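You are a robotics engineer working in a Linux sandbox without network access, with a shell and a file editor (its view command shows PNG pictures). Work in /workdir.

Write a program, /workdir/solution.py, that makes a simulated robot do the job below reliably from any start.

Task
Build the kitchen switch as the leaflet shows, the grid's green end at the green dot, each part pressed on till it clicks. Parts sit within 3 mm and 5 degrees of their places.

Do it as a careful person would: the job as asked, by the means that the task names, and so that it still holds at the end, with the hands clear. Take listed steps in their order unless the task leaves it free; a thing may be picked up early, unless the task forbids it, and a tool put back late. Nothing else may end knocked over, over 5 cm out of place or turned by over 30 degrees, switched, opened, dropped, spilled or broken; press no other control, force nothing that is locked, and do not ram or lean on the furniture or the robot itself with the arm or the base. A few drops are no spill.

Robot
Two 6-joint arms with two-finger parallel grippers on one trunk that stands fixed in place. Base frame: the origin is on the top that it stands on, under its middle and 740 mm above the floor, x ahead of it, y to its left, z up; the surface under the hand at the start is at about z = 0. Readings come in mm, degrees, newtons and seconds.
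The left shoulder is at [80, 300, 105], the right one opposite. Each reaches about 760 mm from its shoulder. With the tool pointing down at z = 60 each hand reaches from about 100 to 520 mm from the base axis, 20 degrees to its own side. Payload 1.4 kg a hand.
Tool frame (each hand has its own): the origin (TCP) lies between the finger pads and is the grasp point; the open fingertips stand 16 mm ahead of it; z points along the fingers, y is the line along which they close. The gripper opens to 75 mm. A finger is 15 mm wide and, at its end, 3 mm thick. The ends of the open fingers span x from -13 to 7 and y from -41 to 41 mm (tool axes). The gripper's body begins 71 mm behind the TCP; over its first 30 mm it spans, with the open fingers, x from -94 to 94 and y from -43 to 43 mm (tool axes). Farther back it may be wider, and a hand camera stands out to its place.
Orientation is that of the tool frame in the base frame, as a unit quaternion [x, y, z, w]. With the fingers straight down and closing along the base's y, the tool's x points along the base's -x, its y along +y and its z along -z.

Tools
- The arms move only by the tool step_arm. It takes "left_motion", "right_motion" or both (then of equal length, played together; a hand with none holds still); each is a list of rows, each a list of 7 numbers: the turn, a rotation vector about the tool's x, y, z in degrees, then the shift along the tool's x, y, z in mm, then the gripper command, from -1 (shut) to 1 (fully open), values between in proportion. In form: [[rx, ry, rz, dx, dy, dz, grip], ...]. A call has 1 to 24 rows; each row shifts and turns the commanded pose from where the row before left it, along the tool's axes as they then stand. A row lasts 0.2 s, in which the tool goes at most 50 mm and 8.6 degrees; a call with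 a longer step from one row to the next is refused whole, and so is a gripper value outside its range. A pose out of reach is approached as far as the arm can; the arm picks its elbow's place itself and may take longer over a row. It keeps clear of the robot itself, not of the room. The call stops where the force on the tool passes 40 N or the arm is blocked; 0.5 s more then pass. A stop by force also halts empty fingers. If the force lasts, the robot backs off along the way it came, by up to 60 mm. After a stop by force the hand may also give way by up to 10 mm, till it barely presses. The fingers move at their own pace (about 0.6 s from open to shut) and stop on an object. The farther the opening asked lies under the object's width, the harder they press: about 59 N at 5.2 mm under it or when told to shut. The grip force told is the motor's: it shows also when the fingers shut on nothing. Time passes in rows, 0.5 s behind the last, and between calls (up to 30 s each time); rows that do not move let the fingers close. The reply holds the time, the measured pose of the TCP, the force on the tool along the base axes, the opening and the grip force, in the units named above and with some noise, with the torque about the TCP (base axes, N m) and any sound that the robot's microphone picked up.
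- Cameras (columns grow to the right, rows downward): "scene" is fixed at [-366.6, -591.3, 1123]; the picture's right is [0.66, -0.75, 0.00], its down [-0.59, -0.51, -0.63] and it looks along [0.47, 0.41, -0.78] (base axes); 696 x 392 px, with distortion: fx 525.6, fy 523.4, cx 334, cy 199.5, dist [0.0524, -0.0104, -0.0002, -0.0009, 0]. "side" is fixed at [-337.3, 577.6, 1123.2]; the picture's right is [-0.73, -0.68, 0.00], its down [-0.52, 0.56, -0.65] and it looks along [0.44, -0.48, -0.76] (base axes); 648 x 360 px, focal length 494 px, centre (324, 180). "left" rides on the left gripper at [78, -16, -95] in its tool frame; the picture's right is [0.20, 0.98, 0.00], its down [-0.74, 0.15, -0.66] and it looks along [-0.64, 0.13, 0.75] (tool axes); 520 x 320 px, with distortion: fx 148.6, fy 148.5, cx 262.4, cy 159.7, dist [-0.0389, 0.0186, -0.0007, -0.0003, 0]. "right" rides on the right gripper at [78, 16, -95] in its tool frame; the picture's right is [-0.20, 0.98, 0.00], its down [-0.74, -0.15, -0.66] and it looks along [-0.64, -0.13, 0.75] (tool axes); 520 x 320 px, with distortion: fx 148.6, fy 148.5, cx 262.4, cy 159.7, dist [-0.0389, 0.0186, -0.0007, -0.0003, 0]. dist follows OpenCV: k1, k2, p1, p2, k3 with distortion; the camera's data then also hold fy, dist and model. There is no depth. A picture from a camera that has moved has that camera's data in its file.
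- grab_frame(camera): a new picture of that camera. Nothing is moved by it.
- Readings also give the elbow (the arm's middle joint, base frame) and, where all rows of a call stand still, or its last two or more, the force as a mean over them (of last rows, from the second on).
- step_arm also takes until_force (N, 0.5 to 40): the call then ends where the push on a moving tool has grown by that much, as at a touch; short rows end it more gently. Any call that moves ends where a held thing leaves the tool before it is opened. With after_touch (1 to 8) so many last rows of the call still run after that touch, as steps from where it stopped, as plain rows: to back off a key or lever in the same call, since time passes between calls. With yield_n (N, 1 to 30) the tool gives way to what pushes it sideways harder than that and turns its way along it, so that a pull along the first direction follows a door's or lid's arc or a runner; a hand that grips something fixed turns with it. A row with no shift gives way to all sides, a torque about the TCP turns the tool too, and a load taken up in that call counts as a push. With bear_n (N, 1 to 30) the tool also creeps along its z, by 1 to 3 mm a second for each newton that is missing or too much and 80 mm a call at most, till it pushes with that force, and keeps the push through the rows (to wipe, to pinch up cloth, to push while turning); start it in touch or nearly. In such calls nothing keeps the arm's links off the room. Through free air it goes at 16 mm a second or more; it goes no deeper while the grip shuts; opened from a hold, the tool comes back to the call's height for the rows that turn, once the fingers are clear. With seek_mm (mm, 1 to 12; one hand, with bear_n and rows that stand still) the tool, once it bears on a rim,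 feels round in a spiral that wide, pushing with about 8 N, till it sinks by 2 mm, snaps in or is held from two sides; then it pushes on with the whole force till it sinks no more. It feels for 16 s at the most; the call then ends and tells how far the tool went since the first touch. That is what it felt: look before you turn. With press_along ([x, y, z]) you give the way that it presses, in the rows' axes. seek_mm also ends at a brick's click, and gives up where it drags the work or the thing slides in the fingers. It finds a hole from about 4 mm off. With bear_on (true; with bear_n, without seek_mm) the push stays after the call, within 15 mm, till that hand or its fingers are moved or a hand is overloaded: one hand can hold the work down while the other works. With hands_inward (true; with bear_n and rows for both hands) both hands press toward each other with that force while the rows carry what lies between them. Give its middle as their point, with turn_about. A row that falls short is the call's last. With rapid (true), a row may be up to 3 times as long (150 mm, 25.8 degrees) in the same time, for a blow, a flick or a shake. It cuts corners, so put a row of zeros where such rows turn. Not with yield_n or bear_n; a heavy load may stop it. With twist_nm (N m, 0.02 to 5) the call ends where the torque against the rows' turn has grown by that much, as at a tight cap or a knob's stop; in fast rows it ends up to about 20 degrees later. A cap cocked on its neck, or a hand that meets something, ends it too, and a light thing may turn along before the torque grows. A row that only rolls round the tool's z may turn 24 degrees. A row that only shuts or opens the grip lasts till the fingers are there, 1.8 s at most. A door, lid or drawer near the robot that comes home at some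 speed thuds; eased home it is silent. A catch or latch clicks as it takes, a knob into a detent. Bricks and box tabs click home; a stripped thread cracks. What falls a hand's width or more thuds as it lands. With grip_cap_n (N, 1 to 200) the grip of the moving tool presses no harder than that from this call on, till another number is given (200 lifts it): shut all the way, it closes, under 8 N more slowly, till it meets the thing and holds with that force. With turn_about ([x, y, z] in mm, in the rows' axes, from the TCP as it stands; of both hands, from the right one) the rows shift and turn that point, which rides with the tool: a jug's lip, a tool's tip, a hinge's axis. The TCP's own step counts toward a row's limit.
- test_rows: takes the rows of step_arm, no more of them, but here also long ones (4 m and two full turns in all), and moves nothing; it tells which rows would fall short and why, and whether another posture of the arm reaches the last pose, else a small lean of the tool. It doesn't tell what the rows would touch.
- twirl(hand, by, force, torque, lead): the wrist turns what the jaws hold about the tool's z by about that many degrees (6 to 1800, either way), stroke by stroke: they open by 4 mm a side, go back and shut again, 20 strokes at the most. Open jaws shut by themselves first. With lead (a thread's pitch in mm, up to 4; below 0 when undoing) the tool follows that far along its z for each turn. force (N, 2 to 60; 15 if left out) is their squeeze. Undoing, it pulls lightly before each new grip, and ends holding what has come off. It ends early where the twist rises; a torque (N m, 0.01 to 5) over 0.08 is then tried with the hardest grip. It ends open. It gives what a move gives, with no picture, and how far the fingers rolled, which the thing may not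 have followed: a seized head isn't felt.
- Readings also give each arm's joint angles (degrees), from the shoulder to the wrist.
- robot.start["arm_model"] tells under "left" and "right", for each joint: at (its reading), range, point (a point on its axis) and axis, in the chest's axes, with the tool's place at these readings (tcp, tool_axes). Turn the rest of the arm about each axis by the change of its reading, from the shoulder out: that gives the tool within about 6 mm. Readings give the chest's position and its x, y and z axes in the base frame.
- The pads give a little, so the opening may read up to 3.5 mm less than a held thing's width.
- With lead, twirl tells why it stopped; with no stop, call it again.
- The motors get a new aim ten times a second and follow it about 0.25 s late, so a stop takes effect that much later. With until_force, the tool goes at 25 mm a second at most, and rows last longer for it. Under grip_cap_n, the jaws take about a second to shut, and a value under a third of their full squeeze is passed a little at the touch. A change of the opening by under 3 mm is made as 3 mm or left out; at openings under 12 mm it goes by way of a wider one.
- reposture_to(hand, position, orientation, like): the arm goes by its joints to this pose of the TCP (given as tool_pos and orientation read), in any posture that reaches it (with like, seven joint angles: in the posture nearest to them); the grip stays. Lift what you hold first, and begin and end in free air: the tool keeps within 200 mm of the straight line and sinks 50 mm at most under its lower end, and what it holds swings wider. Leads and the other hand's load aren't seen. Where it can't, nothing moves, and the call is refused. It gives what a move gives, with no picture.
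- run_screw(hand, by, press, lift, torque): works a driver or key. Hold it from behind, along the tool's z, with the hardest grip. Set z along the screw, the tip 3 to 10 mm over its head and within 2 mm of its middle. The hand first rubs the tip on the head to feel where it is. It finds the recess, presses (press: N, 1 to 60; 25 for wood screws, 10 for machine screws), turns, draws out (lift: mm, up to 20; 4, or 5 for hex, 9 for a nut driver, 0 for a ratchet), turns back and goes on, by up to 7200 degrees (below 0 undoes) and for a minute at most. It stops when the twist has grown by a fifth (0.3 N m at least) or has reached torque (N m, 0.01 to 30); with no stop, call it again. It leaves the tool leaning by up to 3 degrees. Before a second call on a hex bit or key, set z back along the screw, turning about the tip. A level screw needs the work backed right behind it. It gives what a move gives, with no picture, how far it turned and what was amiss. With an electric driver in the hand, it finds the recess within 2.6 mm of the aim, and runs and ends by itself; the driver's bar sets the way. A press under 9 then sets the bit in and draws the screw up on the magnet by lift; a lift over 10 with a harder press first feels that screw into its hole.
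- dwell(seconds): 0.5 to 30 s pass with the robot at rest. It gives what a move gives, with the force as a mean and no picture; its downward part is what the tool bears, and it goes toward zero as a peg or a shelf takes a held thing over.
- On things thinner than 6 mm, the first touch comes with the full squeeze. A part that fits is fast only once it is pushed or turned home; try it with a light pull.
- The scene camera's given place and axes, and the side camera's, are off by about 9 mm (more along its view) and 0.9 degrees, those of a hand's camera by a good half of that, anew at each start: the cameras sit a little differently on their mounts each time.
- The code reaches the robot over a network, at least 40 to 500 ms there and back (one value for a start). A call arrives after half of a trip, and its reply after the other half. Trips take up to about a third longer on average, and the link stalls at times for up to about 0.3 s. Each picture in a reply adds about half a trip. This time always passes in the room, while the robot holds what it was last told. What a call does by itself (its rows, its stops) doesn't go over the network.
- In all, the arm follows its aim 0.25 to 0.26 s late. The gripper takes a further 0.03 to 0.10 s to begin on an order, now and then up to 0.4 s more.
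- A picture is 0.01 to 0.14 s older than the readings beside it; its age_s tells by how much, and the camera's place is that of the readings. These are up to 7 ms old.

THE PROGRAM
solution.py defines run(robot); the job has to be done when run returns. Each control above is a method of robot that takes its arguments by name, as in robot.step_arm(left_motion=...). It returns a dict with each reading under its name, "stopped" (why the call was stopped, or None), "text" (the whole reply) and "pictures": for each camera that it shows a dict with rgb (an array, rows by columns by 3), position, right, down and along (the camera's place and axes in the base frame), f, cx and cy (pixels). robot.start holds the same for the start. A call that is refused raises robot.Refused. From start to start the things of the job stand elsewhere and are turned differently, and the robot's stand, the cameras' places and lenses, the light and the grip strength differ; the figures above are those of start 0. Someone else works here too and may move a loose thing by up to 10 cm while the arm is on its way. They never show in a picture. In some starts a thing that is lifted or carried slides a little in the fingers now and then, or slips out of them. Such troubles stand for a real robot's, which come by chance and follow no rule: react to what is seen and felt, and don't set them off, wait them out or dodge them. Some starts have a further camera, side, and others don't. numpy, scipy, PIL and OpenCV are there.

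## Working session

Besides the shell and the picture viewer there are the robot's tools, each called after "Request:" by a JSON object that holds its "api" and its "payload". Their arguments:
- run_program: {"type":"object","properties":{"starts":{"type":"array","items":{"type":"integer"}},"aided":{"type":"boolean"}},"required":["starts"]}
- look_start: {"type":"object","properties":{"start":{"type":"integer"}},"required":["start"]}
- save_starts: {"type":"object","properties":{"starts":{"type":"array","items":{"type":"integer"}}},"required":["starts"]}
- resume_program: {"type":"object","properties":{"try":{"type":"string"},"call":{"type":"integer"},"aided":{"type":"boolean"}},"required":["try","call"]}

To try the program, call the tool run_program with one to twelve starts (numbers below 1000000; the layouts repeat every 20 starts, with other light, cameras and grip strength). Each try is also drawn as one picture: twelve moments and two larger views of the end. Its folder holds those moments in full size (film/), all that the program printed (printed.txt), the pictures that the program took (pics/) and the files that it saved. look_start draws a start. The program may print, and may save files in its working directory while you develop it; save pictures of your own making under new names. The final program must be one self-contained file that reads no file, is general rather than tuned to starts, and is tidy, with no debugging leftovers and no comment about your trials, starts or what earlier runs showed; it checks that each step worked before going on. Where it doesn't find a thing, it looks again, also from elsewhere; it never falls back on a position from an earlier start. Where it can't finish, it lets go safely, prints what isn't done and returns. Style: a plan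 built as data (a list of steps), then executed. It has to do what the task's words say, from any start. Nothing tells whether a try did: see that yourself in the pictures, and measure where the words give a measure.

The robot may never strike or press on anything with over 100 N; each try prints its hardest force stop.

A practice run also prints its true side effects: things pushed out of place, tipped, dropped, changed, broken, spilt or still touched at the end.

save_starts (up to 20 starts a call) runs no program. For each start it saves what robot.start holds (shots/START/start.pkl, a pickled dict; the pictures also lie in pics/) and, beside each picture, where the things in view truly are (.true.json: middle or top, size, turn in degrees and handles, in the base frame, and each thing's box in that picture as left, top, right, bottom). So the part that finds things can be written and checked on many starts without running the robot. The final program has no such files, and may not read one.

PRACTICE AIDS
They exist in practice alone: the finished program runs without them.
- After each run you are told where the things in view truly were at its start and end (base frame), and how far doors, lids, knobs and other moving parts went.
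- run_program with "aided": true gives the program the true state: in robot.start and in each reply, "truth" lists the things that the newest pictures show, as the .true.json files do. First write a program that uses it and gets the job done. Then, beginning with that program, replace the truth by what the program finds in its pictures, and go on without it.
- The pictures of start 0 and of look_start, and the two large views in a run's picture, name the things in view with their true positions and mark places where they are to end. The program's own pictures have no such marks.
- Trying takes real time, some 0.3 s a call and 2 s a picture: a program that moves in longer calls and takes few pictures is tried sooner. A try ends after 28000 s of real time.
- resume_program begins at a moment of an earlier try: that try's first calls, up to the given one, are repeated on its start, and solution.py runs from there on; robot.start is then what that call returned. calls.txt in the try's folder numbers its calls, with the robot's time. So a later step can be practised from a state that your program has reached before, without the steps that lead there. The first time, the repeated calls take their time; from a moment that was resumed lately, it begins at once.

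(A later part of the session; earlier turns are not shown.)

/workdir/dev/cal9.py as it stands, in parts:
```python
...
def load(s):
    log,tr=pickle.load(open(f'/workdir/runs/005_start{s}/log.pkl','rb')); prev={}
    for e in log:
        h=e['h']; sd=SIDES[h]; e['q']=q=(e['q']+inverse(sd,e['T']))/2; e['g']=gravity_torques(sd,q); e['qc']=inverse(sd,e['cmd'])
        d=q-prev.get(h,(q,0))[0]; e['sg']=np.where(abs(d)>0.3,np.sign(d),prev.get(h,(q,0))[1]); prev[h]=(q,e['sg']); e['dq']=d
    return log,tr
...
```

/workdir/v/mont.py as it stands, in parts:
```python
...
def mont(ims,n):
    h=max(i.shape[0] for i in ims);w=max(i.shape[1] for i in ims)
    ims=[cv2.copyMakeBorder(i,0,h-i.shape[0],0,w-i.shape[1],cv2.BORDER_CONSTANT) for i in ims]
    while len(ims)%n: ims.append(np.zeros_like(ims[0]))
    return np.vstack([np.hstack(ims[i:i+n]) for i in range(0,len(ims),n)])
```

```bash
cd /workdir; cat src/s11_plan.py src/s12_scout.py
```

```text
from s10_parts import *  # DEV


# ----------------------------------------------------------------------- parts and grasps

FINGERTIPS = np.array([2.4, 0, 15.5])
PAD = np.array([(x, 0, z) for z in np.arange(15.5, -13, -1.5)
                for x in np.linspace(FINGER_FRONT, finger_back(z), int(24 - z) * 2 // 3 + 1)])
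PAD_PRESSURE = np.interp(PAD[:, 2], (-13, 15.5), (0.1, 1))

DBG = False  # DEV
Grasp = namedtuple("Grasp", "pose width opening cost")


def side_grasps(width, face, angles, lying=None, places=(0,), cost=0.0, yaw=0):
    """Grasps that pinch a part across its y, on a face (half its length, lowest z, highest z).

    An angle leans the hand from above toward the part's x. The fingertips stay inside the face's
    far edge and, where the hand leans much, above the x given as `lying`. A yaw turns all this.
    """
    half, low, high = face
    tips = np.stack(np.meshgrid(np.arange(1 - half, half - 1, 0.5), [0], np.arange(low - 4, high + 4, 0.5)), axis=-1)
    tips, grasps = np.float32(tips.reshape(-1, 1, 3)), []
    for angle, roll in itertools.product(angles, (0, 180)):
        tool = turn(0, angle, 0) @ turn(0, 0, roll) @ DOWNWARD @ shift(*-FINGERTIPS)
        x, _, z = np.moveaxis(tips + np.float32(apply(tool, PAD)), -1, 0)
        barred = (z < low + 2 if angle <= 90 else z > high - 2) & (np.abs(x) < half + 2)
        if lying is not None and 20 < angle < 160:
            barred |= x < lying
        pressure = ((np.abs(x) < half) & (z > low) & (z < high)) * np.float32(PAD_PRESSURE)
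        hold = pressure.sum(1)
        merit = hold * (1 - 0.06 * np.abs((x * pressure).sum(1)) / (hold + 0.1)) * ~barred.any(1)
        if merit.max() > 5:
            pose, weak = shift(*tips[merit.argmax(), 0]) @ tool, ramp(merit.max(), 20, 5)
            grasps += [Grasp(turn(0, 0, yaw) @ shift(place, 0, 0) @ pose, width, min(width + spare, FULL_OPENING),
                             cost + weak + 0.004 * abs(place) + tight) for place in places for spare, tight in ((16.5, 0), (10, 0.3))]
            if DBG: print(width, angle, roll, round(float(merit.max())))  # DEV
    return grasps


class Part(Thing):
    """A part of the switch, how it may lie and be held, and where it belongs on the block.

    `entry` is how far above its seat it meets what takes it, `lies` are the turns in which it may
    be found, `rests` the tilts in which it may be put down on the way, each with a cost, and `tips`
    the opening and the height at which the fingertips press it.
    """

    def __init__(self, name, shape, seat, entry, grasps, lies, rests, tips, hand):
        super().__init__(name, shape)
        self.seat, self.entry, self.grasps = seat, entry, grasps
        self.depth = max(0.65 * entry, entry - 5)
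        self.attitudes = [turn(*vector) for vector in lies]
        self.rests, self.tips, self.hand = rests, tips, hand
        self.offered = self.fitted = False

    def off_seat(self, block, pose):
        """How far the part is off its seat at a pose: sideways, upward and in angle."""
        offsets = [untwist(inv(block.pose @ self.seat @ symmetry) @ pose) for symmetry in self.shape.symmetries]
        x = min(offsets, key=lambda x: abs(x[5]))
        return np.hypot(x[0], x[1]), x[2], np.linalg.norm(x[3:5] if self.shape is KNOB else x[3:])

    def in_place(self, block, pose):
        """Whether at this pose the part stands in what takes it, so that it only has to be pressed."""
        aside, above, angle = self.off_seat(block, pose)
        return aside < 2.5 + 0.1 * above and -4 < above < self.entry - 1 and angle < min(250 / self.shape.radius, 10)


def make_parts():
    face = (HEAD[0] / 2, 3.3, HEAD_TOP)
    heads = (side_grasps(HEAD[1], face, (0, 15, 25, 35, 42, 50, 58, 66, 76, 87), -7)
             + side_grasps(HEAD[1], face, (58, 72, 87), 3, cost=0.6)
             + side_grasps(28.1, (10.5, -19, -2.5), (95, 115, 135), -5, cost=0.3)
             + side_grasps(28.1, (10.5, -19, -2.5), (95, 115), 3, cost=0.7)
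             + side_grasps(HEAD[0], (HEAD[1] / 2, 0, HEAD_TOP), (25, 40, 55), -8, cost=1.0, yaw=90))
    plate = side_grasps(48.1, (9, 0.3, 8), (0, 20, -20), None, (0, -25, 25))
    shell = side_grasps(58.4, (9, 3, 13.6), (0, 20, -20), None, (0, -25, 25))
    cap = (side_grasps(23.7, (7.2, -1.3, 8.2), (0, 15, 25, 33, 40, 48, 56, 66, 77), -4.5)
           + side_grasps(18.2, (4.9, -12, -1), (115, 135), -4, cost=1.0)
           + side_grasps(14.4, (11.8, -0.3, 8.2), (25, 40, 55), -6, cost=1.0, yaw=90))
    barrel = side_grasps(21.1, (5, 1, 14.6), range(0, 181, 15), -6)
    level, on_head = (0, 0, 0), (180, 0, 0)
    modules = [Part(name, shape, shift((slot - 1.5) * PITCH, 0, BLOCK_TOP + 8), 24, heads,
                    ((0, -87, 0), (76, 0, 0), level, on_head), {0: 0.3, 87: 0.2}, (19, HEAD_TOP + rocker), "right")
               for slot, (name, shape, rocker) in enumerate([("dimmer", DIMMER, 0), ("black switch", BLACK_SWITCH, 2.5),
                                                             ("red switch", RED_SWITCH, 2.5), ("fuse module", FUSE_MODULE, 0)])]
    on_block, on_module = shift(0, 0, BLOCK_TOP), shift(0, 0, HEAD_TOP)
    return [Part("grid", GRID, on_block, 5, plate, (level,), {0: 0.2}, (36, 8), "left"), *modules,
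            Part("cover", COVER, on_block, 10, shell, (level,), {0: 0.2}, (42, 13.6), "left"),
            Part("fuse carrier", CARRIER, modules[3].seat @ on_module, 15, cap,
                 ((0, -77, 0), (77, 0, 0), on_head), {77: 0.2}, (6, 8.2), "right"),
            Part("knob", KNOB, modules[0].seat @ on_module, 10, barrel,
                 (level, (0, -35, 0), (0, -90, 0)), {0: 0.2, 90: 1.5}, (6, 15.6), "right")]


# ---------------------------------------------------------------------- planning regrasps

MOST_TILT = 68.0

Leg = namedtuple("Leg", "arm start grasp stop final")


def support_heights(points, things):
    """The height of what lies under each of some points."""
    above = np.column_stack([points[:, :2], np.full(len(points), 300.0)])
    heights = np.zeros(len(points))
    for shape, pose in things:
        reach = shape.crossings(apply(inv(pose), above), apply(inv(pose), above * (1, 1, 0))).min(1)
        heights = np.maximum(heights, 300 * (1 - reach))
    return heights


class Planner:
    """Finds the cheapest chain of grasps and rests that takes a part to its seat."""

    def __init__(self, room, block, part, barred):
        self.room, self.part, self.barred = room, part, barred
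        self.obstacles = room.obstacles(but=[part])
        self.holds = [(arm, grasp) for arm in room.arms for grasp in part.grasps]
        holders = [arm for arm in room.arms if arm.held is part]
        self.holds += [(arm, Grasp(inv(arm.grasp), arm.held_width, arm.loose_opening, 0)) for arm in holders]
        self.gauges = {key: room.gauge(*key, self.obstacles) for key in {(arm, grasp.opening) for arm, grasp in self.holds}}
        starts = [part.pose @ symmetry for symmetry in part.shape.symmetries]
        seats = [block.pose @ part.seat @ symmetry for symmetry in part.shape.symmetries]
        rests, self.rest_costs = self.rests(block)
        self.poses, self.count = starts + seats + rests, len(starts)
        downward = -np.array([pose[2, :3] for pose in self.poses]) @ np.array([grasp.pose[:3, 2] for _, grasp in self.holds]).T
        tilts = np.degrees(np.arccos(np.clip(downward, -1, 1)))
        self.costs = np.where(tilts < MOST_TILT, 0.5 + 0.3 * (tilts / 45) ** 3, np.inf)
        self.costs[self.count:2 * self.count] += 0.6 * (tilts[self.count:2 * self.count] / 45) ** 2
        self.costs += [0.15 * (arm.name != part.hand) + grasp.cost / 2 for arm, grasp in self.holds]
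        self.checked, self.standing = np.isinf(self.costs), {}
        if holders:
            self.costs[:self.count], self.checked[:self.count] = np.inf, True
            self.costs[0, -1] = 0

    def spots(self, block):
        """Level places with room round them, on the block and off it."""
        points = np.stack(np.meshgrid(np.arange(170, 460, 20), np.arange(-500, 501, 20)), axis=-1).reshape(-1, 2)
        circle = [(np.cos(a), np.sin(a)) for a in np.arange(12) * np.pi / 6]
        reach = self.part.shape.radius
        heights = np.array([support_heights(points + offset, self.obstacles)
                            for offset in [(0, 0), *(k * reach * np.array(c) for k in (0.5, 1) for c in circle)]])
        tall = np.array([support_heights(points + (reach + k) * np.array(c), self.obstacles) for k in (15, 40) for c in circle])
        cramp = (tall > heights[0] + 4).mean(0) + np.linalg.norm(points - self.part.middle[:2], axis=1) / 1500
        spots = []
        for i in np.argsort(cramp):
            spot = np.array([*points[i], heights[0, i]])
            if np.ptp(heights[:, i]) < 0.5 and spot[2] < 12 and all(np.linalg.norm(spot - other) > 70 for other in spots):
                spots.append(spot)
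        on_block = [(x, y, BLOCK_TOP) for x, y in [(94, 0), (94, 44), (88, 46), (45, 50), (0, 50)]] if reach < 40 else []
        mirrored = {(a * x, b * y, z) for x, y, z in on_block for a in (-1, 1) for b in (-1, 1)}
        return spots[:12] + [apply(block.pose, spot) for spot in sorted(mirrored)]

    def rests(self, block):
        poses, costs = [], []
        for spot, (tilt, cost) in itertools.product(self.spots(block), self.part.rests.items()):
            pose = resting(self.part.shape, turn(0, -tilt, 0), 0)
            poses += [shift(*spot) @ yaw @ pose for yaw in yaws(0, 360, 30)]
            costs += [cost + np.linalg.norm(spot[:2] - self.part.middle[:2]) / 3000] * 12
        return poses, np.array(costs)

    def stands(self, row):
        """Whether the part would have level ground under it and room round it at a rest."""
        if row not in self.standing:
            shape, pose = self.part.shape, self.poses[row]
            corners, middle = apply(pose, shape.corners), apply(pose, shape.middle)
            ground = corners[:, 2].min()
            feet = corners[corners[:, 2] < ground + 1.5]
            feet = feet + 4 * (feet - middle) / np.linalg.norm((feet - middle)[:, :2], axis=1, keepdims=True)
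            body = np.column_stack([apply(pose, shape.lines[0][::4]) + 7 * UP, np.zeros(len(shape.lines[0][::4]))])
            self.standing[row] = (np.abs(support_heights(feet, self.obstacles) - ground).max() < 0.6
                                  and all(gap_to(body, *thing) > 6 for thing in self.obstacles))
        return self.standing[row]

    def extra_cost(self, row, column):
        """What a grasp costs at a pose for being cramped, or for being hard to watch."""
        arm, grasp = self.holds[column]
        at_seat = self.count <= row < 2 * self.count
        if row >= 2 * self.count and not self.stands(row):
            self.costs[row] = np.inf
            return np.inf
        tool = shift(0, 0, at_seat * 0.3 * self.part.entry) @ self.poses[row] @ grasp.pose
        joints = arm.joints_for(tool)
        gap, clearance = np.inf, self.gauges[arm, grasp.opening]
        grace = 2.0 * (arm.held is self.part and column == len(self.holds) - 1)
        if joint_room(joints) + grace < 5:
            return np.inf
        for height in (0, 12, 30, 55):
            gap = min(gap, clearance(arm.raised(joints, height)) + 0.5 * (height > 0) + grace)
            if gap < 0.7:
                return np.inf
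        gap = min(gap + 4, *(clearance(joints + way * np.eye(6)[j] * 0.8) + 2.5 + grace for j in (0, 3) for way in (-1, 1)))
        sight = angle_between((tool @ MOUNTS[arm.side])[:3, 2], -UP)
        tried = sum(other is arm and max(apart(tool, pose)) < 9 for other, pose in self.barred)
        reach = np.linalg.norm((tool[:3, 3] - shoulder(arm.side))[:2])
        return (0.6 * ramp(gap, 5, 0) + 0.3 * ramp(joint_room(joints), 10, 5) + (0.1 + 0.6 * at_seat) * ramp(sight, 50, 90)
                + 0.4 * ramp(reach, 450, 550) + 0.3 * ramp(reach, 170, 110) + 0.5 * tried)

    def cheapest(self, costs):
        """The cost and the (row, column) pairs of the best chain of up to four grasps."""
        starts, seats, rests = np.split(costs, [self.count, 2 * self.count])
        holding, trail, best = starts.min(0), [], (np.inf, [])
        for _ in range(4):
            column = np.argmin(holding + seats.min(0))
            if holding[column] + seats[:, column].min() < best[0]:
                total, chain = holding[column] + seats[:, column].min(), [(self.count + seats[:, column].argmin(), column)]
                for lying, before in trail[::-1]:
                    row = np.argmin(lying + rests[:, column])
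                    chain += [(2 * self.count + row, column), (2 * self.count + row, np.argmin(before + rests[row]))]
                    column = chain[-1][1]
                best = total, [(starts[:, column].argmin(), column)] + chain[::-1]
            if not len(rests) or best[0] < holding.min() + 1.5:
                break
            trail.append(((holding + rests).min(1) + self.rest_costs, holding))
            holding = (trail[-1][0][:, None] + rests).min(0)
        return best

    def first_leg(self):
        """The first leg of the best chain; grasps are checked only when they come up in one."""
        best = (np.inf, [])
        for turn_count in itertools.count():
            bound, chain = self.cheapest(self.costs)
            if best[0] <= bound + turn_count / 1500:
                break
            for row, column in sorted(chain):
                if not self.checked[row, column]:
                    extra = self.extra_cost(row, column)
                    self.costs[row, column] += extra
                    self.checked[row, column] = True
                    bound += extra
                    if extra > 0.1:
                        break
            else:
                best = min(best, (bound, chain))
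        if not best[1]:
            raise NoWay(f"there is no way to take the {self.part.name}")
        (start, column), (stop, _) = best[1][:2]
        self.best, self.turns = best, turn_count  # DEV
        arm, grasp = self.holds[column]
        return Leg(arm, self.poses[start], grasp, self.poses[stop], stop < 2 * self.count)
from s11_plan import *  # DEV
def shot(*a, **k): pass  # DEV


# -------------------------------------------------------------------------- keeping track

RIGID = spread(0.05, 0.05, 0.05, 0.02, 0.02, 0.02)


class Scout:
    """Keeps track of the block and the parts, which someone may move at any time."""

    def __init__(self, robot, room, parts):
        self.robot, self.room, self.parts = robot, room, parts
        self.block, self.boards = None, {}

    def map_room(self):
        """Calibrates both arms and finds all things, from scratch."""
        room = self.room
        room.things, room.unseen = [], True
        for arm in room.arms:
            arm.errors = USUAL_ERRORS.copy()
            arm.resync()
            room.park(arm)
        survey = Survey(self.robot, room)
        survey.find_block()
        for arm in room.arms:
            survey.calibrate(arm)
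            survey.find_board(arm)
        survey.find_leaflet()
        room.things += self.parts
        room.unseen, self.block, self.boards = False, survey.block, survey.boards
        for arm, board in survey.boards.items():
            self.recognise([part for part in self.parts if part.hand == arm.name], survey.overviews[arm], board.middle, 220)

    def blockers(self, *but):
        """What may hide a part; set a little lower, so that nothing hides what stands on it."""
        return [(shape, shift(0, 0, -1.5) @ pose) for shape, pose in self.room.obstacles(but)]

    def arm_for(self, point):
        arm = self.room.arms[int(point[1] < 0)]
        self.room.make_room_for(arm)
        return arm

    def recognise(self, parts, views, middle, reach):
        grid = np.stack(np.meshgrid(*[np.linspace(-reach, reach, 15)] * 2), axis=-1).reshape(-1, 2) + middle[:2]
        heights = support_heights(grid, self.room.obstacles(self.parts))
        supports = [level for level in (0, BOARD_TOP, BLOCK_TOP, BLOCK_TOP + 10) if (np.abs(heights - level) < 4).any()]
        evidence = Evidence(views, middle[:2] - reach, middle[:2] + reach, 2)
        recognise(parts, evidence, supports, self.blockers(*parts, *self.boards.values()), self.block)
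        for part in parts: note("  recognised", part.name, "%.2f" % getattr(part, "merit", -1), None if part.pose is None else (part.middle, round(angle_between(part.pose[:3, 2], UP))))  # DEV

    def overview(self, middle):
        arm = self.arm_for(middle)
        return self.room.tour(arm, self.room.viewpoints(arm, middle * (1, 1, 0) + 15 * UP, (190, 230), 8, 14, 70))

    def refind(self, thing, views, widely=True):
        """Fits a thing that stands on the table anew; tells whether it was seen."""
        others = [(shape, pose) for shape, pose in self.blockers(thing) if shape is not LEAFLET]
        fit = Fit(thing.shape, thing.pose, views, STANDING, NEAR, others)
        if widely and fit.score < 0.35:
            evidence = Evidence(views, thing.pose[:2, 3] - 260, thing.pose[:2, 3] + 260, 3)
            attitude = shift(*-thing.pose[:3, 3]) @ thing.pose
            found = evidence.search(thing.shape, [attitude @ yaw for yaw in yaws(-88, 90, 4)], 3)
            fit = max([fit] + [Fit(thing.shape, pose, views, STANDING, WIDE, others) for _, pose in found], key=lambda fit: fit.score)
        note("  refind", thing.name, "%.2f" % fit.score, untwist(inv(thing.pose) @ fit.pose))  # DEV
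        if fit.score > 0.15:
            motion = stood(fit.pose) @ inv(thing.pose)
            for each in [part for part in self.parts if part.pose is not None and part.offered and thing is self.block] + [thing]:
                each.pose = motion @ each.pose
        return fit.score > 0.15

    def find_block(self):
        if not self.refind(self.block, self.overview(self.block.middle)):
            raise Trouble("the block is no longer where it was")

    def search(self, part):
        """Looks for a lost part where it was seen last, then all over the table."""
        places = [(x, y, 0) for y in (0, 200, -200, 400, -400) for x in (380, 200)]
        near = self.boards[self.room.arms[part.hand == "right"]].middle if part.last_seen is None else part.last_seen
        for middle in [near] + sorted(np.array(places), key=lambda place: np.linalg.norm(place - near)):
            views = self.overview(middle)
            if np.linalg.norm(self.block.middle - middle) < 200:
                self.refind(self.block, views)
            self.check_round(middle, views)
            if len(views) > 2:
                self.recognise([each for each in self.parts if each.pose is None and not each.fitted], views, middle, 170)
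            if part.pose is not None:
                return
        raise Trouble(f"the {part.name} wasn't found")

    def check_round(self, middle, views, but=()):
        """Forgets the places of those parts near a point that the views should show and don't."""
        gone = []
        for part in self.parts:
            if part.pose is None or part in but or np.linalg.norm(part.middle - middle) > 130 + part.shape.radius:
                continue
            others = self.blockers(part)
            showing = [view for view in views if Match(view, part.shape, part.pose, 3, others).share > 0.6]
            if showing:
                sight = Sight(part, part.pose, best_views(showing, part.shape, part.pose, 4, others), others)
                if sight.merit < 0.6 * LEAST_MERIT:
                    note("  gone", part.name, sight.merit)  # DEV
                    part.lose()
                    gone.append(part)
        return gone

    def inspect(self, part):
        """Finds a part's exact pose from close by, and makes sure of what lies round it."""
        if part.pose is None:
            self.search(part)
        middle, arm = part.middle, self.arm_for(part.middle)
        distances = np.array([105, 135]) + 0.7 * part.shape.radius
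        views = self.room.tour(arm, self.room.viewpoints(arm, middle, distances, 4, 30, margin=14))
        if len(views) < 2:
            raise Trouble(f"the {part.name} can't be seen from close by")
        if np.linalg.norm(middle - self.block.middle) < 130 and not self.refind(self.block, views, False):
            self.find_block()
        self.recognise([part], views, middle, part.shape.radius + 30)
        if part.pose is None:
            raise Trouble(f"the {part.name} is no longer where it was")
        if part.shape is KNOB and not part.in_place(self.block, part.pose):
            self.find_bore(part, arm, views)
        shot("inspect", views[:3], [(part.shape, part.pose)])  # DEV
        gone = self.check_round(middle, views, [part])
        if gone:
            self.recognise(gone, views + self.overview(gone[0].last_seen), gone[0].last_seen, 170)

    def find_bore(self, knob, arm, views):
        """Tells the knob's ends apart, if need be by looking along it."""
        def askew(joints):
            return -abs(unit((arm.tool_at(joints) @ MOUNTS[arm.side])[:3, 3] - knob.middle) @ knob.pose[:3, 2])

        if abs(bore_vote(views, knob.pose)) < 0.8:
            postures = self.room.viewpoints(arm, knob.middle, (115, 150), 20, 40, margin=14)
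            views = views + self.room.tour(arm, sorted(postures, key=askew)[:2])
        if bore_vote(views, knob.pose) < 0:
            knob.pose = knob.pose @ END_OVER_END
        note("  bore vote", bore_vote(views, knob.pose))  # DEV

    def block_in(self, view, others=()):
        """The block's pose as one view has it, which takes up what is left of that arm's errors."""
        trust = spread(3, 3, 0.8, 0.3, 0.3, 1.5)
        fit = Fit(self.block.shape, self.block.pose, [view], trust, NEAR, others, slack=RIGID)
        note("   block %.2f" % fit.score, untwist(inv(self.block.pose) @ fit.pose))  # DEV
        if fit.score < 0.15:
            self.find_block()
            raise Trouble("the block has moved")
        return fit.pose

    def add_to_block(self, part):
        part.fitted, part.offered, part.pose = True, False, None
        solids = self.block.shape.solids + [solid.placed(part.seat) for solid in part.shape.solids]
        self.block.shape = Shape(solids, 2.5)
```

```bash
cd /workdir; cat src/s13_fit.py src/s14_job.py; cat dev/live.py dev/n dev/sum dev/m.py dev/st.py
```

```text
from s12_scout import *  # DEV


# ------------------------------------------------------------------------------- handling

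HOVER = 28.0
GRIPPED, SLID = spread(1, 0.4, 1, 0.7, 1.5, 0.7), spread(4, 0.8, 4, 2, 12, 2)
PECKS = [(0, 0), (0, 0)] + [(r * np.cos(a), r * np.sin(a)) for r, a in zip(np.linspace(0.8, 2, 6), np.arange(6) * 2.4)]
PRESSING_FORCES = range(8, 51, 6)


def footprint(shape, low):
    """The corners of a shape's outline, at a height."""
    x, y, _ = shape.size / 2
    return np.array([(a * x, b * y, low) for a in (-1, 1) for b in (-1, 1)])


class Fitter:
    """Takes parts, carries them, sets them in and presses them home."""

    def __init__(self, room, scout):
        self.room, self.scout, self.barred = room, scout, []
        self.taken_from, self.known_grasp, self.presses, self.old_clicks = None, None, 0, 0

    @property
    def clicked(self):
        """Whether the part in work has clicked."""
        return self.room.clicks > self.old_clicks

    def fit(self, part):
        """Brings a part to its seat, by way of as many rests as it takes."""
        for arm in self.room.arms:
            self.room.back_off(arm)
        for _ in range(16):
            holders = [arm for arm in self.room.arms if arm.held is part]
            if holders:
                self.carry(*holders)
                continue
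            self.open_hands()
            self.scout.inspect(part)
            if self.is_home(part):
                self.scout.add_to_block(part)
                self.barred, self.presses, self.old_clicks = [], 0, self.room.clicks
                return
            if part.in_place(self.scout.block, part.pose) and (self.presses < 2 or self.clicked):
                self.press(part)
            else:
                self.take(part)
        raise Trouble(f"the {part.name} didn't get to its place")

    def is_home(self, part):
        """A part is home if it has clicked and is seen on its seat, or if it lies flush and no press moves it."""
        aside, above, angle = part.off_seat(self.scout.block, part.pose)
        note("  HOME?", part.name, "%.2f %.1f %.1f %.1f" % (part.merit, aside, above, angle), self.clicked, self.presses)  # DEV
        if self.clicked:
            return aside < 3 and abs(above) < 3 and angle < 5 or self.presses > 2 and part.in_place(self.scout.block, part.pose)
        if self.presses >= 2 and aside < 1.5 and abs(above) < 1 and angle < 4:
            print(f"the {part.name} lies flush, but no click was heard")
            return True
        return False

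    def open_hands(self):
        for arm in self.room.arms:
            if arm.opening < 25:
                arm.set_opening(40)

    def plan(self, part):
        planner = Planner(self.room, self.scout.block, part, self.barred)
        leg = planner.first_leg()
        note("  plan %.2f" % planner.best[0], *["%s%+d(z%d o%d)" % (planner.holds[c][0].name[0], angle_between((planner.poses[r] @ planner.holds[c][1].pose)[:3, 2], -UP) * np.sign((planner.poses[r] @ planner.holds[c][1].pose)[2, 0] + 1e-4), apply(planner.poses[r], part.shape.corners)[:, 2].min() + .5, planner.holds[c][1].opening) for r, c in planner.best[1]])  # DEV
        return leg

    def hover(self, arm, tool, height):
        goal = arm.joints_for(tool)
        if joint_room(goal) < 1:
            raise NoWay(f"the {arm.name} arm can't reach that far")
        self.room.make_room_for(arm)
        self.room.travel(arm, arm.raised(goal, height))

    def spot(self, part, pose, views):
        """Corrects a lying part's pose by the views of the hand that is about to take it."""
        others = self.scout.blockers(part)
        fit = Fit(part.shape, part.pose, views, spread(1, 1, 1, 1.2, 1.2, 1.2), NEAR[1:], others, pose, VIEW_SLACK * 4)
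        note("   spot %.2f %.2f" % (fit.score, fit.matches[0].share), untwist(inv(pose) @ fit.pose, part.shape.middle))  # DEV
        shot("spot", views[-1:], [(part.shape, fit.pose)])  # DEV
        if fit.score < 0.08 or part.shape.mismatch(pose, fit.pose) > 7:
            raise Trouble(f"the {part.name} isn't seen where it should be")
        part.pose = fit.pose

    def reach(self, arm, part, grasp):
        """Lowers the open fingers round a part."""
        pose = part.pose
        self.hover(arm, pose @ grasp.pose, 45)
        above = arm.look()
        self.spot(part, pose, [above])
        pads = np.array([FINGERTIPS + (0, y, z) for y in (-25, 25) for z in (0, -20)])
        allowed = np.maximum((2.4, 2.4, 1.8), 3.5 * np.abs(grasp.pose[:3, 1]))
        for attempt in range(3):
            arm.descend(arm.line_up(arm.joints_for(part.pose @ grasp.pose), pads, 1.0), 1.0)
            self.spot(part, pose, [above, arm.look()])
            miss = apply(inv(part.pose) @ arm.tool, FINGERTIPS) - apply(grasp.pose, FINGERTIPS)
            note("   miss", miss)  # DEV
            if (np.abs(miss) < allowed * (1 + attempt / 4)).all():
                return
            arm.lift(40)
            if np.linalg.norm(miss) > 7:
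                break
        raise Trouble(f"the fingers didn't get round the {part.name}")

    def take(self, part):
        arm, part.pose, grasp, _, _ = self.plan(part)
        self.barred.append((arm, part.pose @ grasp.pose))
        arm.set_opening(grasp.opening)
        self.reach(arm, part, grasp)
        slip = untwist(inv(arm.tool) @ part.pose @ grasp.pose) * (1, 0, 1, 0, 1, 0)
        arm.set_opening(0)
        note("   opening", arm.opening, grasp.width)  # DEV
        if not -4.5 < arm.opening - grasp.width < 1.5:
            arm.set_opening(grasp.opening)
            arm.lift(45)
            raise Trouble(f"the {part.name} wasn't caught well")
        arm.held, arm.held_width, arm.loose_opening = part, arm.opening, grasp.opening
        arm.grasp = self.known_grasp = twist(slip) @ inv(grasp.pose)
        self.taken_from, self.presses, part.offered = part.pose, 0, False
        arm.lift(45)
        self.check_grasp(arm, arm.look())
        self.barred.pop()

    def check_grasp(self, arm, view):
        """Measures how the part sits in the fingers, where it may have slid."""
        part, guess = arm.held, view.tool @ self.known_grasp
        axes = np.kron(np.eye(2), self.known_grasp[:3, :3])
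        fit = Fit(part.shape, guess, [view], axes.T @ GRIPPED @ axes, NEAR[2:], slack=RIGID)
        slid = max((Fit(part.shape, shift(0, 0, -drop) @ guess, [view], axes.T @ SLID @ axes, NEAR, centre=guess, slack=RIGID)
                    for drop in (0, 4, 8)), key=lambda fit: fit.score)
        note("   slip? %.2f" % slid.score, untwist(inv(guess) @ slid.pose, part.shape.middle))  # DEV
        note("   grasp %.2f %.2f" % (fit.score, fit.matches[0].share), untwist(inv(guess) @ fit.pose, part.shape.middle), arm.opening)  # DEV
        if slid.score > 1.25 * fit.score + 0.05:
            fit, self.known_grasp = slid, inv(view.tool) @ slid.pose
            note("   SLID")  # DEV
        shot("grasp", [view], [(part.shape, fit.pose)])  # DEV
        arm.grasp, part.pose = inv(view.tool) @ fit.pose, fit.pose
        if part.shape is KNOB and bore_vote([view], part.pose) < -1:
            arm.grasp = self.known_grasp = arm.grasp @ END_OVER_END
            self.taken_from, part.pose = self.taken_from @ END_OVER_END, part.pose @ END_OVER_END
            raise Trouble("the knob is held upside down")

    def let_go(self, arm):
        part = arm.held
        arm.relax()
        part.pose, arm.held = arm.tool @ arm.grasp, None
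        arm.set_opening(arm.loose_opening)
        arm.lift(45)

    def carry(self, arm):
        try:
            leg = self.plan(arm.held)
        except NoWay:
            self.barred += [(arm, self.taken_from @ inv(arm.grasp))] * 2
            self.put_down(arm, self.taken_from)
            raise
        self.barred.append((arm, leg.stop @ inv(arm.grasp)))
        if leg.final:
            self.set_in(arm, inv(self.scout.block.pose) @ leg.stop)
        else:
            self.put_down(arm, leg.stop)
            self.barred.pop()

    def put_down(self, arm, rest):
        part = arm.held
        self.hover(arm, rest @ inv(arm.grasp), 35)
        self.check_grasp(arm, arm.look())
        goal = arm.line_up(arm.joints_for(rest @ inv(arm.grasp)), apply(arm.grasp, footprint(part.shape, 0)), 2.0)
        arm.lower(arm.raised(goal, -5))
        note("   put down", untwist(inv(rest) @ arm.tool @ arm.grasp, part.shape.middle), (arm.tool @ arm.grasp)[2, 3] - rest[2, 3])  # DEV
        if (arm.tool @ arm.grasp)[2, 3] - rest[2, 3] > 8 and rest is not self.taken_from:
            raise Trouble(f"something is in the way of putting the {part.name} down")
        self.let_go(arm)

    def peck(self, arm, seat, offset):
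        """Lowers the held part onto what takes it; returns its seat as seen and how far above that it stops."""
        part, view = arm.held, arm.look()
        self.check_grasp(arm, view)
        seat = self.scout.block_in(view, [(part.shape, part.pose)]) @ seat
        goal = arm.joints_for(shift(*offset, part.entry) @ seat @ inv(arm.grasp))
        if joint_room(goal) < 1:
            raise NoWay(f"the {arm.name} arm can't reach that far")
        foot = footprint(part.shape, part.shape.corners[:, 2].min())
        arm.lower(arm.raised(arm.line_up(goal, apply(arm.grasp, foot), 0.5), -min(part.entry + 4, 12)))
        note("   peck %.1f %.1f" % offset, untwist(inv(seat) @ arm.tool @ arm.grasp), "lead", arm.aim - arm.joints)  # DEV
        if (inv(seat) @ arm.tool @ arm.grasp)[2, 3] > part.depth:
            self.push(arm, apply(arm.tool @ arm.grasp, foot.mean(0)), (3, 6))
            note("   pushed", untwist(inv(seat) @ arm.tool @ arm.grasp))  # DEV
        return seat, (inv(seat) @ arm.tool @ arm.grasp)[2, 3]

    def set_in(self, arm, place):
        part, arm.held.offered = arm.held, True
        self.hover(arm, self.scout.block.pose @ shift(0, 0, part.entry) @ place @ inv(arm.grasp), HOVER)
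        for offset in PECKS:
            seat, above = self.peck(arm, place, offset)
            if above < part.depth or self.clicked:
                break
            arm.lift(HOVER * 0.6)
        else:
            self.barred += self.barred[-1:] * 2
            raise Trouble(f"the {part.name} doesn't go in")
        if above > 3 and not self.clicked:
            line = [arm.joints_for(shift(0, 0, height) @ seat @ inv(arm.grasp)) for height in np.linspace(above, 0, 5)[1:]]
            if min(map(joint_room, line)) > 1:
                arm.follow(line, 5, free=False)
            note("   slid", untwist(inv(seat) @ arm.tool @ arm.grasp), "lead", arm.aim - arm.joints)  # DEV
            self.push(arm, apply(seat, (0, 0, 5)), (6,))
        self.let_go(arm)
        if not self.clicked:
            self.press(part)

    def push(self, arm, point, forces):
        """Pushes harder and harder till there is a new click."""
        base, clicks = arm.joints, self.room.clicks
        for force in forces:
            if arm.bear(base, point, force)["stopped"] or self.room.clicks > clicks:
                break
            note("    push", force, arm.tool[:3, 3], arm.force)  # DEV
        arm.relax()

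    def pressing_hand(self, part):
        """The arm and the tool's pose on the block that suit best to press a part."""
        def ease(arm, tool):
            joints = arm.joints_for(self.scout.block.pose @ tool)
            if joint_room(joints) < 3:
                return -99
            clearance = self.room.gauge(arm, opening, self.room.obstacles([part, self.scout.block]))(joints)
            return min(joint_room(joints), 15) + min(clearance, 10) + 2 * (not arm.parked)

        opening, top = part.tips
        tools = [part.seat @ shift(0, 0, top) @ yaw @ DOWNWARD @ shift(*-FINGERTIPS) for yaw in yaws(0, 360, 180)]
        return max(itertools.product(self.room.arms, tools), key=lambda pair: ease(*pair))

    def press(self, part):
        """Presses a part that stands in its place home with the fingertips."""
        block, (arm, tool) = self.scout.block, self.pressing_hand(part)
        self.hover(arm, block.pose @ tool, HOVER + part.entry / 2)
        arm.set_opening(part.tips[0])
        view = arm.look()
        seen = self.scout.block_in(view, [(part.shape, part.pose)])
        guesses = [seen @ shift(0, 0, height) @ part.seat for height in np.arange(1, part.entry, 5)]
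        fit = max((Fit(part.shape, guess, [view], spread(1, 1, 3, 3, 3, 2), NEAR[1:], [(block.shape, shift(0, 0, -1.5) @ seen)],
                       slack=RIGID) for guess in guesses), key=lambda fit: fit.score)
        note("   stands %.2f %.2f" % (fit.score, fit.matches[0].share), untwist(inv(seen @ part.seat) @ fit.pose))  # DEV
        shot("stands", [view], [(part.shape, fit.pose)])  # DEV
        if fit.score < 0.1 and not self.presses:
            self.presses += 1
            raise Trouble(f"the {part.name} isn't seen in its place")
        self.presses += 1
        goal = arm.line_up(arm.joints_for(shift(0, 0, 2) @ seen @ tool), FINGERTIPS + np.array([(0, -15, 0), (0, 15, 0)]), 0.9)
        arm.lower(arm.raised(goal, -4))
        note("   touch", untwist(inv(seen @ tool) @ arm.tool, FINGERTIPS), "lead", arm.aim - arm.joints)  # DEV
        self.push(arm, apply(arm.tool, FINGERTIPS), PRESSING_FORCES)
        note("   pressed", untwist(inv(seen @ tool) @ arm.tool, FINGERTIPS))  # DEV
        arm.lift(45)
        part.pose = block.pose @ part.seat

    def clear_hands(self):
        """Puts back what a hand still holds and takes both hands away from the work."""
        for arm in sorted(self.room.arms, key=lambda arm: arm.parked):
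            self.room.back_off(arm)
            if arm.held:
                self.put_down(arm, self.taken_from)
            self.room.park(arm)
from s13_fit import *  # DEV


# -------------------------------------------------------------------------------- the job

Step = namedtuple("Step", "action subject attempts")
PLAN = [Step("survey", "table", 4),
        Step("fit", "grid", 10),
        Step("fit", "dimmer", 10),
        Step("fit", "black switch", 10),
        Step("fit", "red switch", 10),
        Step("fit", "fuse module", 10),
        Step("fit", "cover", 10),
        Step("fit", "fuse carrier", 10),
        Step("fit", "knob", 10)]
LAST_STEP = Step("clear", "hands", 4)


class Job:
    """Carries out the steps of the plan."""

    def __init__(self, robot):
        self.robot, self.room = robot, Room([Arm(robot, name) for name in SIDES])
        self.parts = {part.name: part for part in make_parts()}
        self.scout = Scout(robot, self.room, list(self.parts.values()))
        self.fitter = Fitter(self.room, self.scout)

    def survey(self, _):
        self.scout.map_room()

    def fit(self, name):
        self.fitter.fit(self.parts[name])

    def clear(self, _):
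        self.fitter.clear_hands()

    def attempt(self, step):
        """Tells whether the step worked in one of its attempts."""
        for _ in range(step.attempts):
            note("STEP", step.action, step.subject)  # DEV
            try:
                getattr(self, step.action)(step.subject)
                return True
            except (Trouble, self.robot.Refused, np.linalg.LinAlgError) as trouble:
                print(f"{step.action} {step.subject}: {trouble}")
                note("TROUBLE", trouble)  # DEV
        return False


def run(robot):
    job = Job(robot)
    undone = list(itertools.dropwhile(job.attempt, PLAN))
    if not job.attempt(LAST_STEP):
        undone.append(LAST_STEP)
    print("Not done: " + ", ".join(f"{step.action} {step.subject}" for step in undone) if undone else "Done.")
"""DEV harness: logs, overlays, checkpoints."""
import os; os.environ['OMP_NUM_THREADS']=os.environ['OPENBLAS_NUM_THREADS']='1'
import sys,pickle,time,traceback;sys.path[:0]=['/workdir/src','/workdir/dev']
import s14_job,s13_fit,s12_scout,s6_arm
from s14_job import *
from dbg import draw
cv2.setNumThreads(1)
class Link:
    def __init__(s,robot): s.robot=robot; s.start=robot.start; s.Refused=robot.Refused; s.n=0; s.truth={}
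    def __getstate__(s): return dict(n=s.n,truth=s.truth)
    def __setstate__(s,d): s.__dict__.update(d)
    def __getattr__(s,name):
        if name.startswith('__'): raise AttributeError(name)
        def call(**k):
            s.n+=1; r=getattr(s.robot,name)(**k); s.truth.update({t['name']:t for t in r.get('truth',[])}); return r
        return call
LINK=[None]
def shot(tag,views,items):
    os.makedirs('shots',exist_ok=True); n=LINK[0].n
    for i,v in enumerate(views):
        try: cv2.imwrite(f'shots/{n:04d}_{tag}{i}.jpg',draw(v,items,size=400,pad=30,text=f'{n} {tag}',gamma=.75,cropn=1))
        except Exception as e: pass
    if tag in SAVE: pickle.dump(([dict(jpg=cv2.imencode('.jpg',v.image,[1,96])[1],focal=v.focal,centre=v.centre,pose=v.pose,tool=v.tool,seat=v.seat,opening=v.opening,wood=v.wood) for v in views],[p for _,p in items]),open(f'shots/{n:04d}_{tag}.pkl','wb'))
SAVE=("grasp","stands","inspect")
for m in (s12_scout,s13_fit): m.shot=shot
_note=s6_arm.note
def note(*a): _note('%4d'%LINK[0].n,*a)
for m in list(sys.modules.values()):
    if getattr(m,'note',None) is _note: m.note=note
def go(robot,resume=None,upto=99):
    first=0
    if resume:
        job,link,first=pickle.load(open(resume,'rb')); link.robot=robot; link.start=robot.start; link.Refused=robot.Refused
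        fresh={p.name:p for p in make_parts()}
        for n,p in job.parts.items(): p.__dict__.update({k:v for k,v in fresh[n].__dict__.items() if k not in('pose','fitted','last_seen','offered')})
    else: link=Link(robot); job=Job(link)
    LINK[0]=link
    try:
        for i,step in list(enumerate(PLAN))[first:upto]:
            if i: pickle.dump((job,link,i),open(f'state_{i}_{link.n}.pkl','wb'))
            if not job.attempt(step): print('FAILED',step); break
        job.attempt(LAST_STEP)
    except Exception: traceback.print_exc(limit=-3,file=sys.stdout)
    pickle.dump(s6_arm.LAND,open('land.pkl','wb')); print('cpu %.0f calls %d'%(time.process_time(),link.n))
#!/bin/bash
# n run start [from] [to] [exclude-regex]
cut -c1-170 /workdir/runs/$1_start$2/notes.txt | grep -Ev ">> taken|stops so far|${5:-zzzz}" | awk -v a=${3:-0} -v b=${4:-99999} '$1>=a && $1<=b' | sed -E 's/ +/ /g; s/\[ /[/g; s/ \]/]/g; s/array//g'
#!/bin/bash
# sum run : short summary of each start
for d in /workdir/runs/$1_start*; do echo "== ${d##*/}: $(tail -3 $d/printed.txt | tr '\n' '|' | tail -c 200)"; grep -E "TROUBLE|SLID|>> " $d/notes.txt | grep -Ev "heard: snap" | cut -c1-${2:-110} | sed -E 's/ +/ /g' | head -${3:-14}; grep "STEP" $d/notes.txt | awk '{k=$3 $4 $5; if(k!=p) printf "%s ",$1; p=k} END{print ""}'; done
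import sys,glob,cv2;sys.path[:0]=['/workdir/v']
from mont import mont
# m.py run start cols size pattern...
run,s,cols,size=sys.argv[1],sys.argv[2],int(sys.argv[3]),int(sys.argv[4]); F=[]
for p in sys.argv[5:]: F+=sorted(glob.glob(f'/workdir/runs/{run}_start{s}/shots/*{p}*.jpg'))
I=[cv2.imread(f) for f in F]; I=[cv2.resize(i,None,fx=size/400,fy=size/400,interpolation=cv2.INTER_AREA) for i in I]
cv2.imwrite('/workdir/v/a.png',mont(I,cols)); print(len(F))
import sys,glob,pickle;sys.path[:0]=['/workdir/src','/workdir/dev']
import live
from live import *
import s6_arm
np.set_printoptions(precision=2,suppress=True,linewidth=170)
def state(run,s,i):
    f=glob.glob(f'/workdir/runs/{run}_start{s}/state_{i}_*.pkl')[0]
    job,link,_=pickle.load(open(f,'rb')); live.LINK[0]=link; return job,link
```

```bash
cd /workdir; dev/n 016 6 100 175 | head -80; echo; dev/n 016 13 100 160 | head -60; ls runs/016_start6 runs/016_start6/shots | head -60; ls runs/016_start6/pics | sed -n 60,100p
```

```text
 117 board 0.29683951833064437
 117 leaflet 0.2762191700374503
 117 recognised grid 0.34 (([354.83, 133.36, 19.63]), 0)
 117 recognised cover 0.55 (([269.33, 224.03, 16.98]), 1)
 117 recognised dimmer 0.18 (([332.8 , -482.33, 20.3]), 62)
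 117 recognised black switch 0.29 (([290.67, -397.9 , 20.08]), 87)
 117 recognised red switch 0.34 (([364.36, -293.17, 21.2]), 87)
 117 recognised fuse module 0.16 (([405.68, -486.11, 16.13]), 65)
 117 recognised fuse carrier 0.34 (([412.4 , -403.32, 16.27]), 78)
 117 recognised knob 0.47 (([215.96, -256.23, 12.25]), 94)
 117 STEP fit grid
 126 recognised grid 0.38 (([354.92, 133.71, 19.15]), 0)
 126 HOME? grid 0.38 273.3 -27.4 63.2 False 0
 126 plan 1.26 l+0(z12 o64) l+0(z40 o64)
 129 spot 0.51 1.00 [-0.37 0.32 0.42 0.57 0.72 0.15]
 130 land 1 1.08
 134 spot 0.54 1.00 [-0.33 0.29 0.29 -0.21 0.38 0.04]
 134 miss [-0.07 -1.34 -1.45]
 135 opening 47.0 48.1
 137 slip? 0.46 [-0.01 -0.21 -0.11 -0.36 -0.15 -0.04]
 137 grasp 0.46 0.92 [-0.01 -0.2 -0.12 -0.28 -0.12 -0.04] 47.0
 137 plan 0.55 l-7(z48 o64) l+0(z40 o64)
 139 slip? 0.46 [-0.3 -0.57 -0.4 -0.93 0.47 -0.9]
 139 grasp 0.45 0.91 [-0.21 -0.5 -0.5 -0.6 0.41 -0.85] 47.0
 139 block 0.02 [-1.97 2.48 -0.92 0.04 -0.08 -0.31]
 158 refind block 0.37 [120.27 -182.37 0.16 -0.18 0.07 46.58]
 158 TROUBLE the block has moved
 158 STEP fit grid
 158 plan 2.18 l+4(z59 o64) l+0(z0 o64) r+0(z0 o64) r+0(z40 o64)
 162 slip? 0.30 [0.24 -0.37 -0.96 0.61 0.04 -0.82]
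 162 grasp 0.33 0.91 [-0.04 -0.42 -0.68 0.17 0.04 -0.8] 47.0
 163 land 1 1.63
 164 put down [-0.01 0.6 -1.53 0.37 0.06 0.03] -1.5315114523437536

 111 board 0.3936100782787605
 111 leaflet 0.6941815634762263
 111 recognised grid 0.51 (([398.73, 321.27, 20.03]), 0)
 111 recognised cover 0.46 (([267.69, 346.9 , 17.34]), 0)
 111 recognised dimmer 0.05 None
 111 recognised black switch 0.34 (([231.85, -106.99, 19.73]), 86)
 111 recognised red switch 0.32 (([308.67, -183.78, 21.3]), 87)
 111 recognised fuse module 0.39 (([407.86, -298.02, 18.13]), 82)
 111 recognised fuse carrier 0.41 (([234.09, -153.66, 16.6]), 78)
 111 recognised knob 0.25 (([503.81, -80.58, 14.33]), 72)
 111 STEP fit grid
 121 recognised grid 0.35 (([398.49, 321.54, 20.39]), 1)
 121 HOME? grid 0.35 310.5 -26.2 68.0 False 0
 121 plan 1.09 l+0(z13 o64) l+0(z40 o64)
 125 spot 0.34 0.91 [-0.36 0.23 -0.73 1.64 -0.09 0.1]
 127 land 2 0.79
 130 spot 0.28 0.91 [-0.23 0.14 -0.27 0.37 0.05 -0.02]
 130 miss [-0.24 -0.98 0.16]
 131 opening 47.1 48.1
 133 slip? 0.33 [1.34 0.54 -1.21 1.06 -0.51 -0.05]
 133 grasp 0.29 0.86 [0.42 0.03 0.04 -1.1 0.13 -0.19] 47.1
 133 plan 0.50 l+9(z52 o64) l-1(z40 o64)
 135 slip? 0.04 [-0.2 0.42 0.45 -2.56 2.27 0.76]
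 135 grasp 0.03 0.88 [-0.03 0.5 0.21 -1.03 -0. 0.64] 47.3
 135 block 0.03 [-1.65 0.43 0.42 0.12 -0.38 0.07]
 143 >> stopped in row 11 (left hand): the held thing left the tool; the commanded pose is now the measured one
 144 TROUBLE the grid slipped out of the fingers
 144 STEP fit grid
runs/016_start6:
calls.txt
film
film.png
land.pkl
notes.txt
pics
printed.txt
shots
solution.py
state_1_117.pkl
state_2_239.pkl

runs/016_start6/shots:
0126_inspect.pkl
0126_inspect0.jpg
0126_inspect1.jpg
0126_inspect2.jpg
0129_spot0.jpg
0134_spot0.jpg
0137_grasp.pkl
0137_grasp0.jpg
0139_grasp.pkl
0139_grasp0.jpg
0162_grasp.pkl
0162_grasp0.jpg
0180_inspect.pkl
0180_inspect0.jpg
0180_inspect1.jpg
0180_inspect2.jpg
0184_spot0.jpg
0189_spot0.jpg
0192_grasp.pkl
0192_grasp0.jpg
0194_grasp.pkl
0194_grasp0.jpg
0204_stands.pkl
0204_stands0.jpg
0223_inspect.pkl
0223_inspect0.jpg
0223_inspect1.jpg
0223_inspect2.jpg
0319_inspect.pkl
0319_inspect0.jpg
0319_inspect1.jpg
0319_inspect2.jpg
0328_inspect.pkl
0328_inspect0.jpg
0328_inspect1.jpg
0328_inspect2.jpg
0337_inspect.pkl
0337_inspect0.jpg
0337_inspect1.jpg
0337_inspect2.jpg
0346_inspect.pkl
0346_inspect0.jpg
0346_inspect1.jpg
0346_inspect2.jpg
0355_inspect.pkl
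0355_inspect0.jpg
076_left.png
078_left.json
078_left.png
082_left.json
082_left.png
086_left.json
086_left.png
091_right.json
091_right.png
094_right.json
094_right.png
096_right.json
096_right.png
099_right.json
099_right.png
101_right.json
101_right.png
103_right.json
103_right.png
106_right.json
106_right.png
109_right.json
109_right.png
112_right.json
112_right.png
115_right.json
115_right.png
119_right.json
119_right.png
121_right.json
121_right.png
124_right.json
124_right.png
127_right.json
127_right.png
129_right.json
129_right.png
131_right.json
131_right.png
134_right.json
134_right.png
```

```bash
cd /workdir; cat v/mont.py; ls runs/016_start6/pics | grep png | awk -F_ '$1>120 && $1<175' | tr '\n' ' '; echo; ls runs/016_start13/pics | grep png | awk -F_ '$1>115 && $1<165' | tr '\n' ' '; sed -n 125,145p runs/016_start6/calls.txt | cut -c1-150
```

```text
import cv2,numpy as np,json,os,sys
def mont(ims,n):
    h=max(i.shape[0] for i in ims);w=max(i.shape[1] for i in ims)
    ims=[cv2.copyMakeBorder(i,0,h-i.shape[0],0,w-i.shape[1],cv2.BORDER_CONSTANT) for i in ims]
    while len(ims)%n: ims.append(np.zeros_like(ims[0]))
    return np.vstack([np.hstack(ims[i:i+n]) for i in range(0,len(ims),n)])
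121_right.png 124_right.png 127_right.png 129_right.png 131_right.png 134_right.png 136_right.png 138_right.png 142_right.png 144_right.png 149_left.png 151_left.png 154_left.png 157_left.png 160_left.png 166_left.png 169_left.png 171_left.png 
118_right.png 121_right.png 123_right.png 125_right.png 128_right.png 130_right.png 132_right.png 136_right.png 138_right.png 143_left.png 146_left.png 148_left.png 152_left.png 157_left.png 162_left.png 125 362.4 s step_arm
126 362.8 s grab_frame
127 368.4 s step_arm
128 372.4 s step_arm
129 372.8 s grab_frame
130 375.6 s step_arm
131 378.2 s step_arm
132 380.8 s step_arm
133 383.3 s step_arm
134 383.6 s grab_frame
135 385.6 s step_arm
136 388.6 s step_arm
137 389.1 s grab_frame
138 394.3 s step_arm
139 394.7 s grab_frame
140 400.8 s step_arm
141 402.2 s step_arm
142 407.9 s step_arm
143 408.3 s grab_frame
144 413.4 s step_arm
145 413.7 s grab_frame
```

```bash
cd /workdir; ls runs/016_start6/pics | grep png | awk -F_ '$1>=144 && $1<230' | tr '\n' ' '; echo; ls runs/016_start13/pics | grep png | awk -F_ '$1>=143 && $1<215' | tr '\n' ' '; cat runs/016_start6/pics/171_left.json
python3 - <<'E'
import sys,pickle,cv2,numpy as np
sys.path[:0]=['/workdir/v']
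from mont import mont
I=[]
for s,ns in ((6,(137,139)),(13,(133,135))):
    for n in ns:
        v,p=pickle.load(open(f'/workdir/runs/016_start{s}/shots/{n:04d}_grasp.pkl','rb'))
        im=cv2.imdecode(v[0]['jpg'],1)[...,::-1]
        I.append(cv2.resize(im,None,fx=.57,fy=.57,interpolation=cv2.INTER_AREA))
cv2.imwrite('/workdir/v/a.png',mont(I,2))
E
```

```text
144_right.png 149_left.png 151_left.png 154_left.png 157_left.png 160_left.png 166_left.png 169_left.png 171_left.png 176_right.png 178_right.png 180_right.png 182_right.png 185_right.png 188_right.png 190_right.png 192_right.png 197_left.png 206_right.png 210_right.png 213_right.png 216_right.png 221_right.png 226_right.png 229_right.png 
143_left.png 146_left.png 148_left.png 152_left.png 157_left.png 162_left.png 165_left.png 168_left.png 170_left.png 173_left.png 175_left.png 181_left.png 183_left.png 186_left.png 188_left.png 191_left.png 194_left.png 196_left.png 198_left.png 201_left.png 203_left.png 205_left.png 207_left.png 209_left.png 212_left.png {"position": [135.4, -63.2, 183.4], "right": [0.3377, 0.9408, 0.0284], "down": [0.7125, -0.2752, 0.6455], "along": [0.6151, -0.1978, -0.7633], "f": 148.6, "cx": 262.4, "cy": 159.7, "fy": 148.5, "dist": [-0.0389, 0.0186, -0.0007, -0.0003, 0], "model": "radial", "age_s": 0.094}
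```

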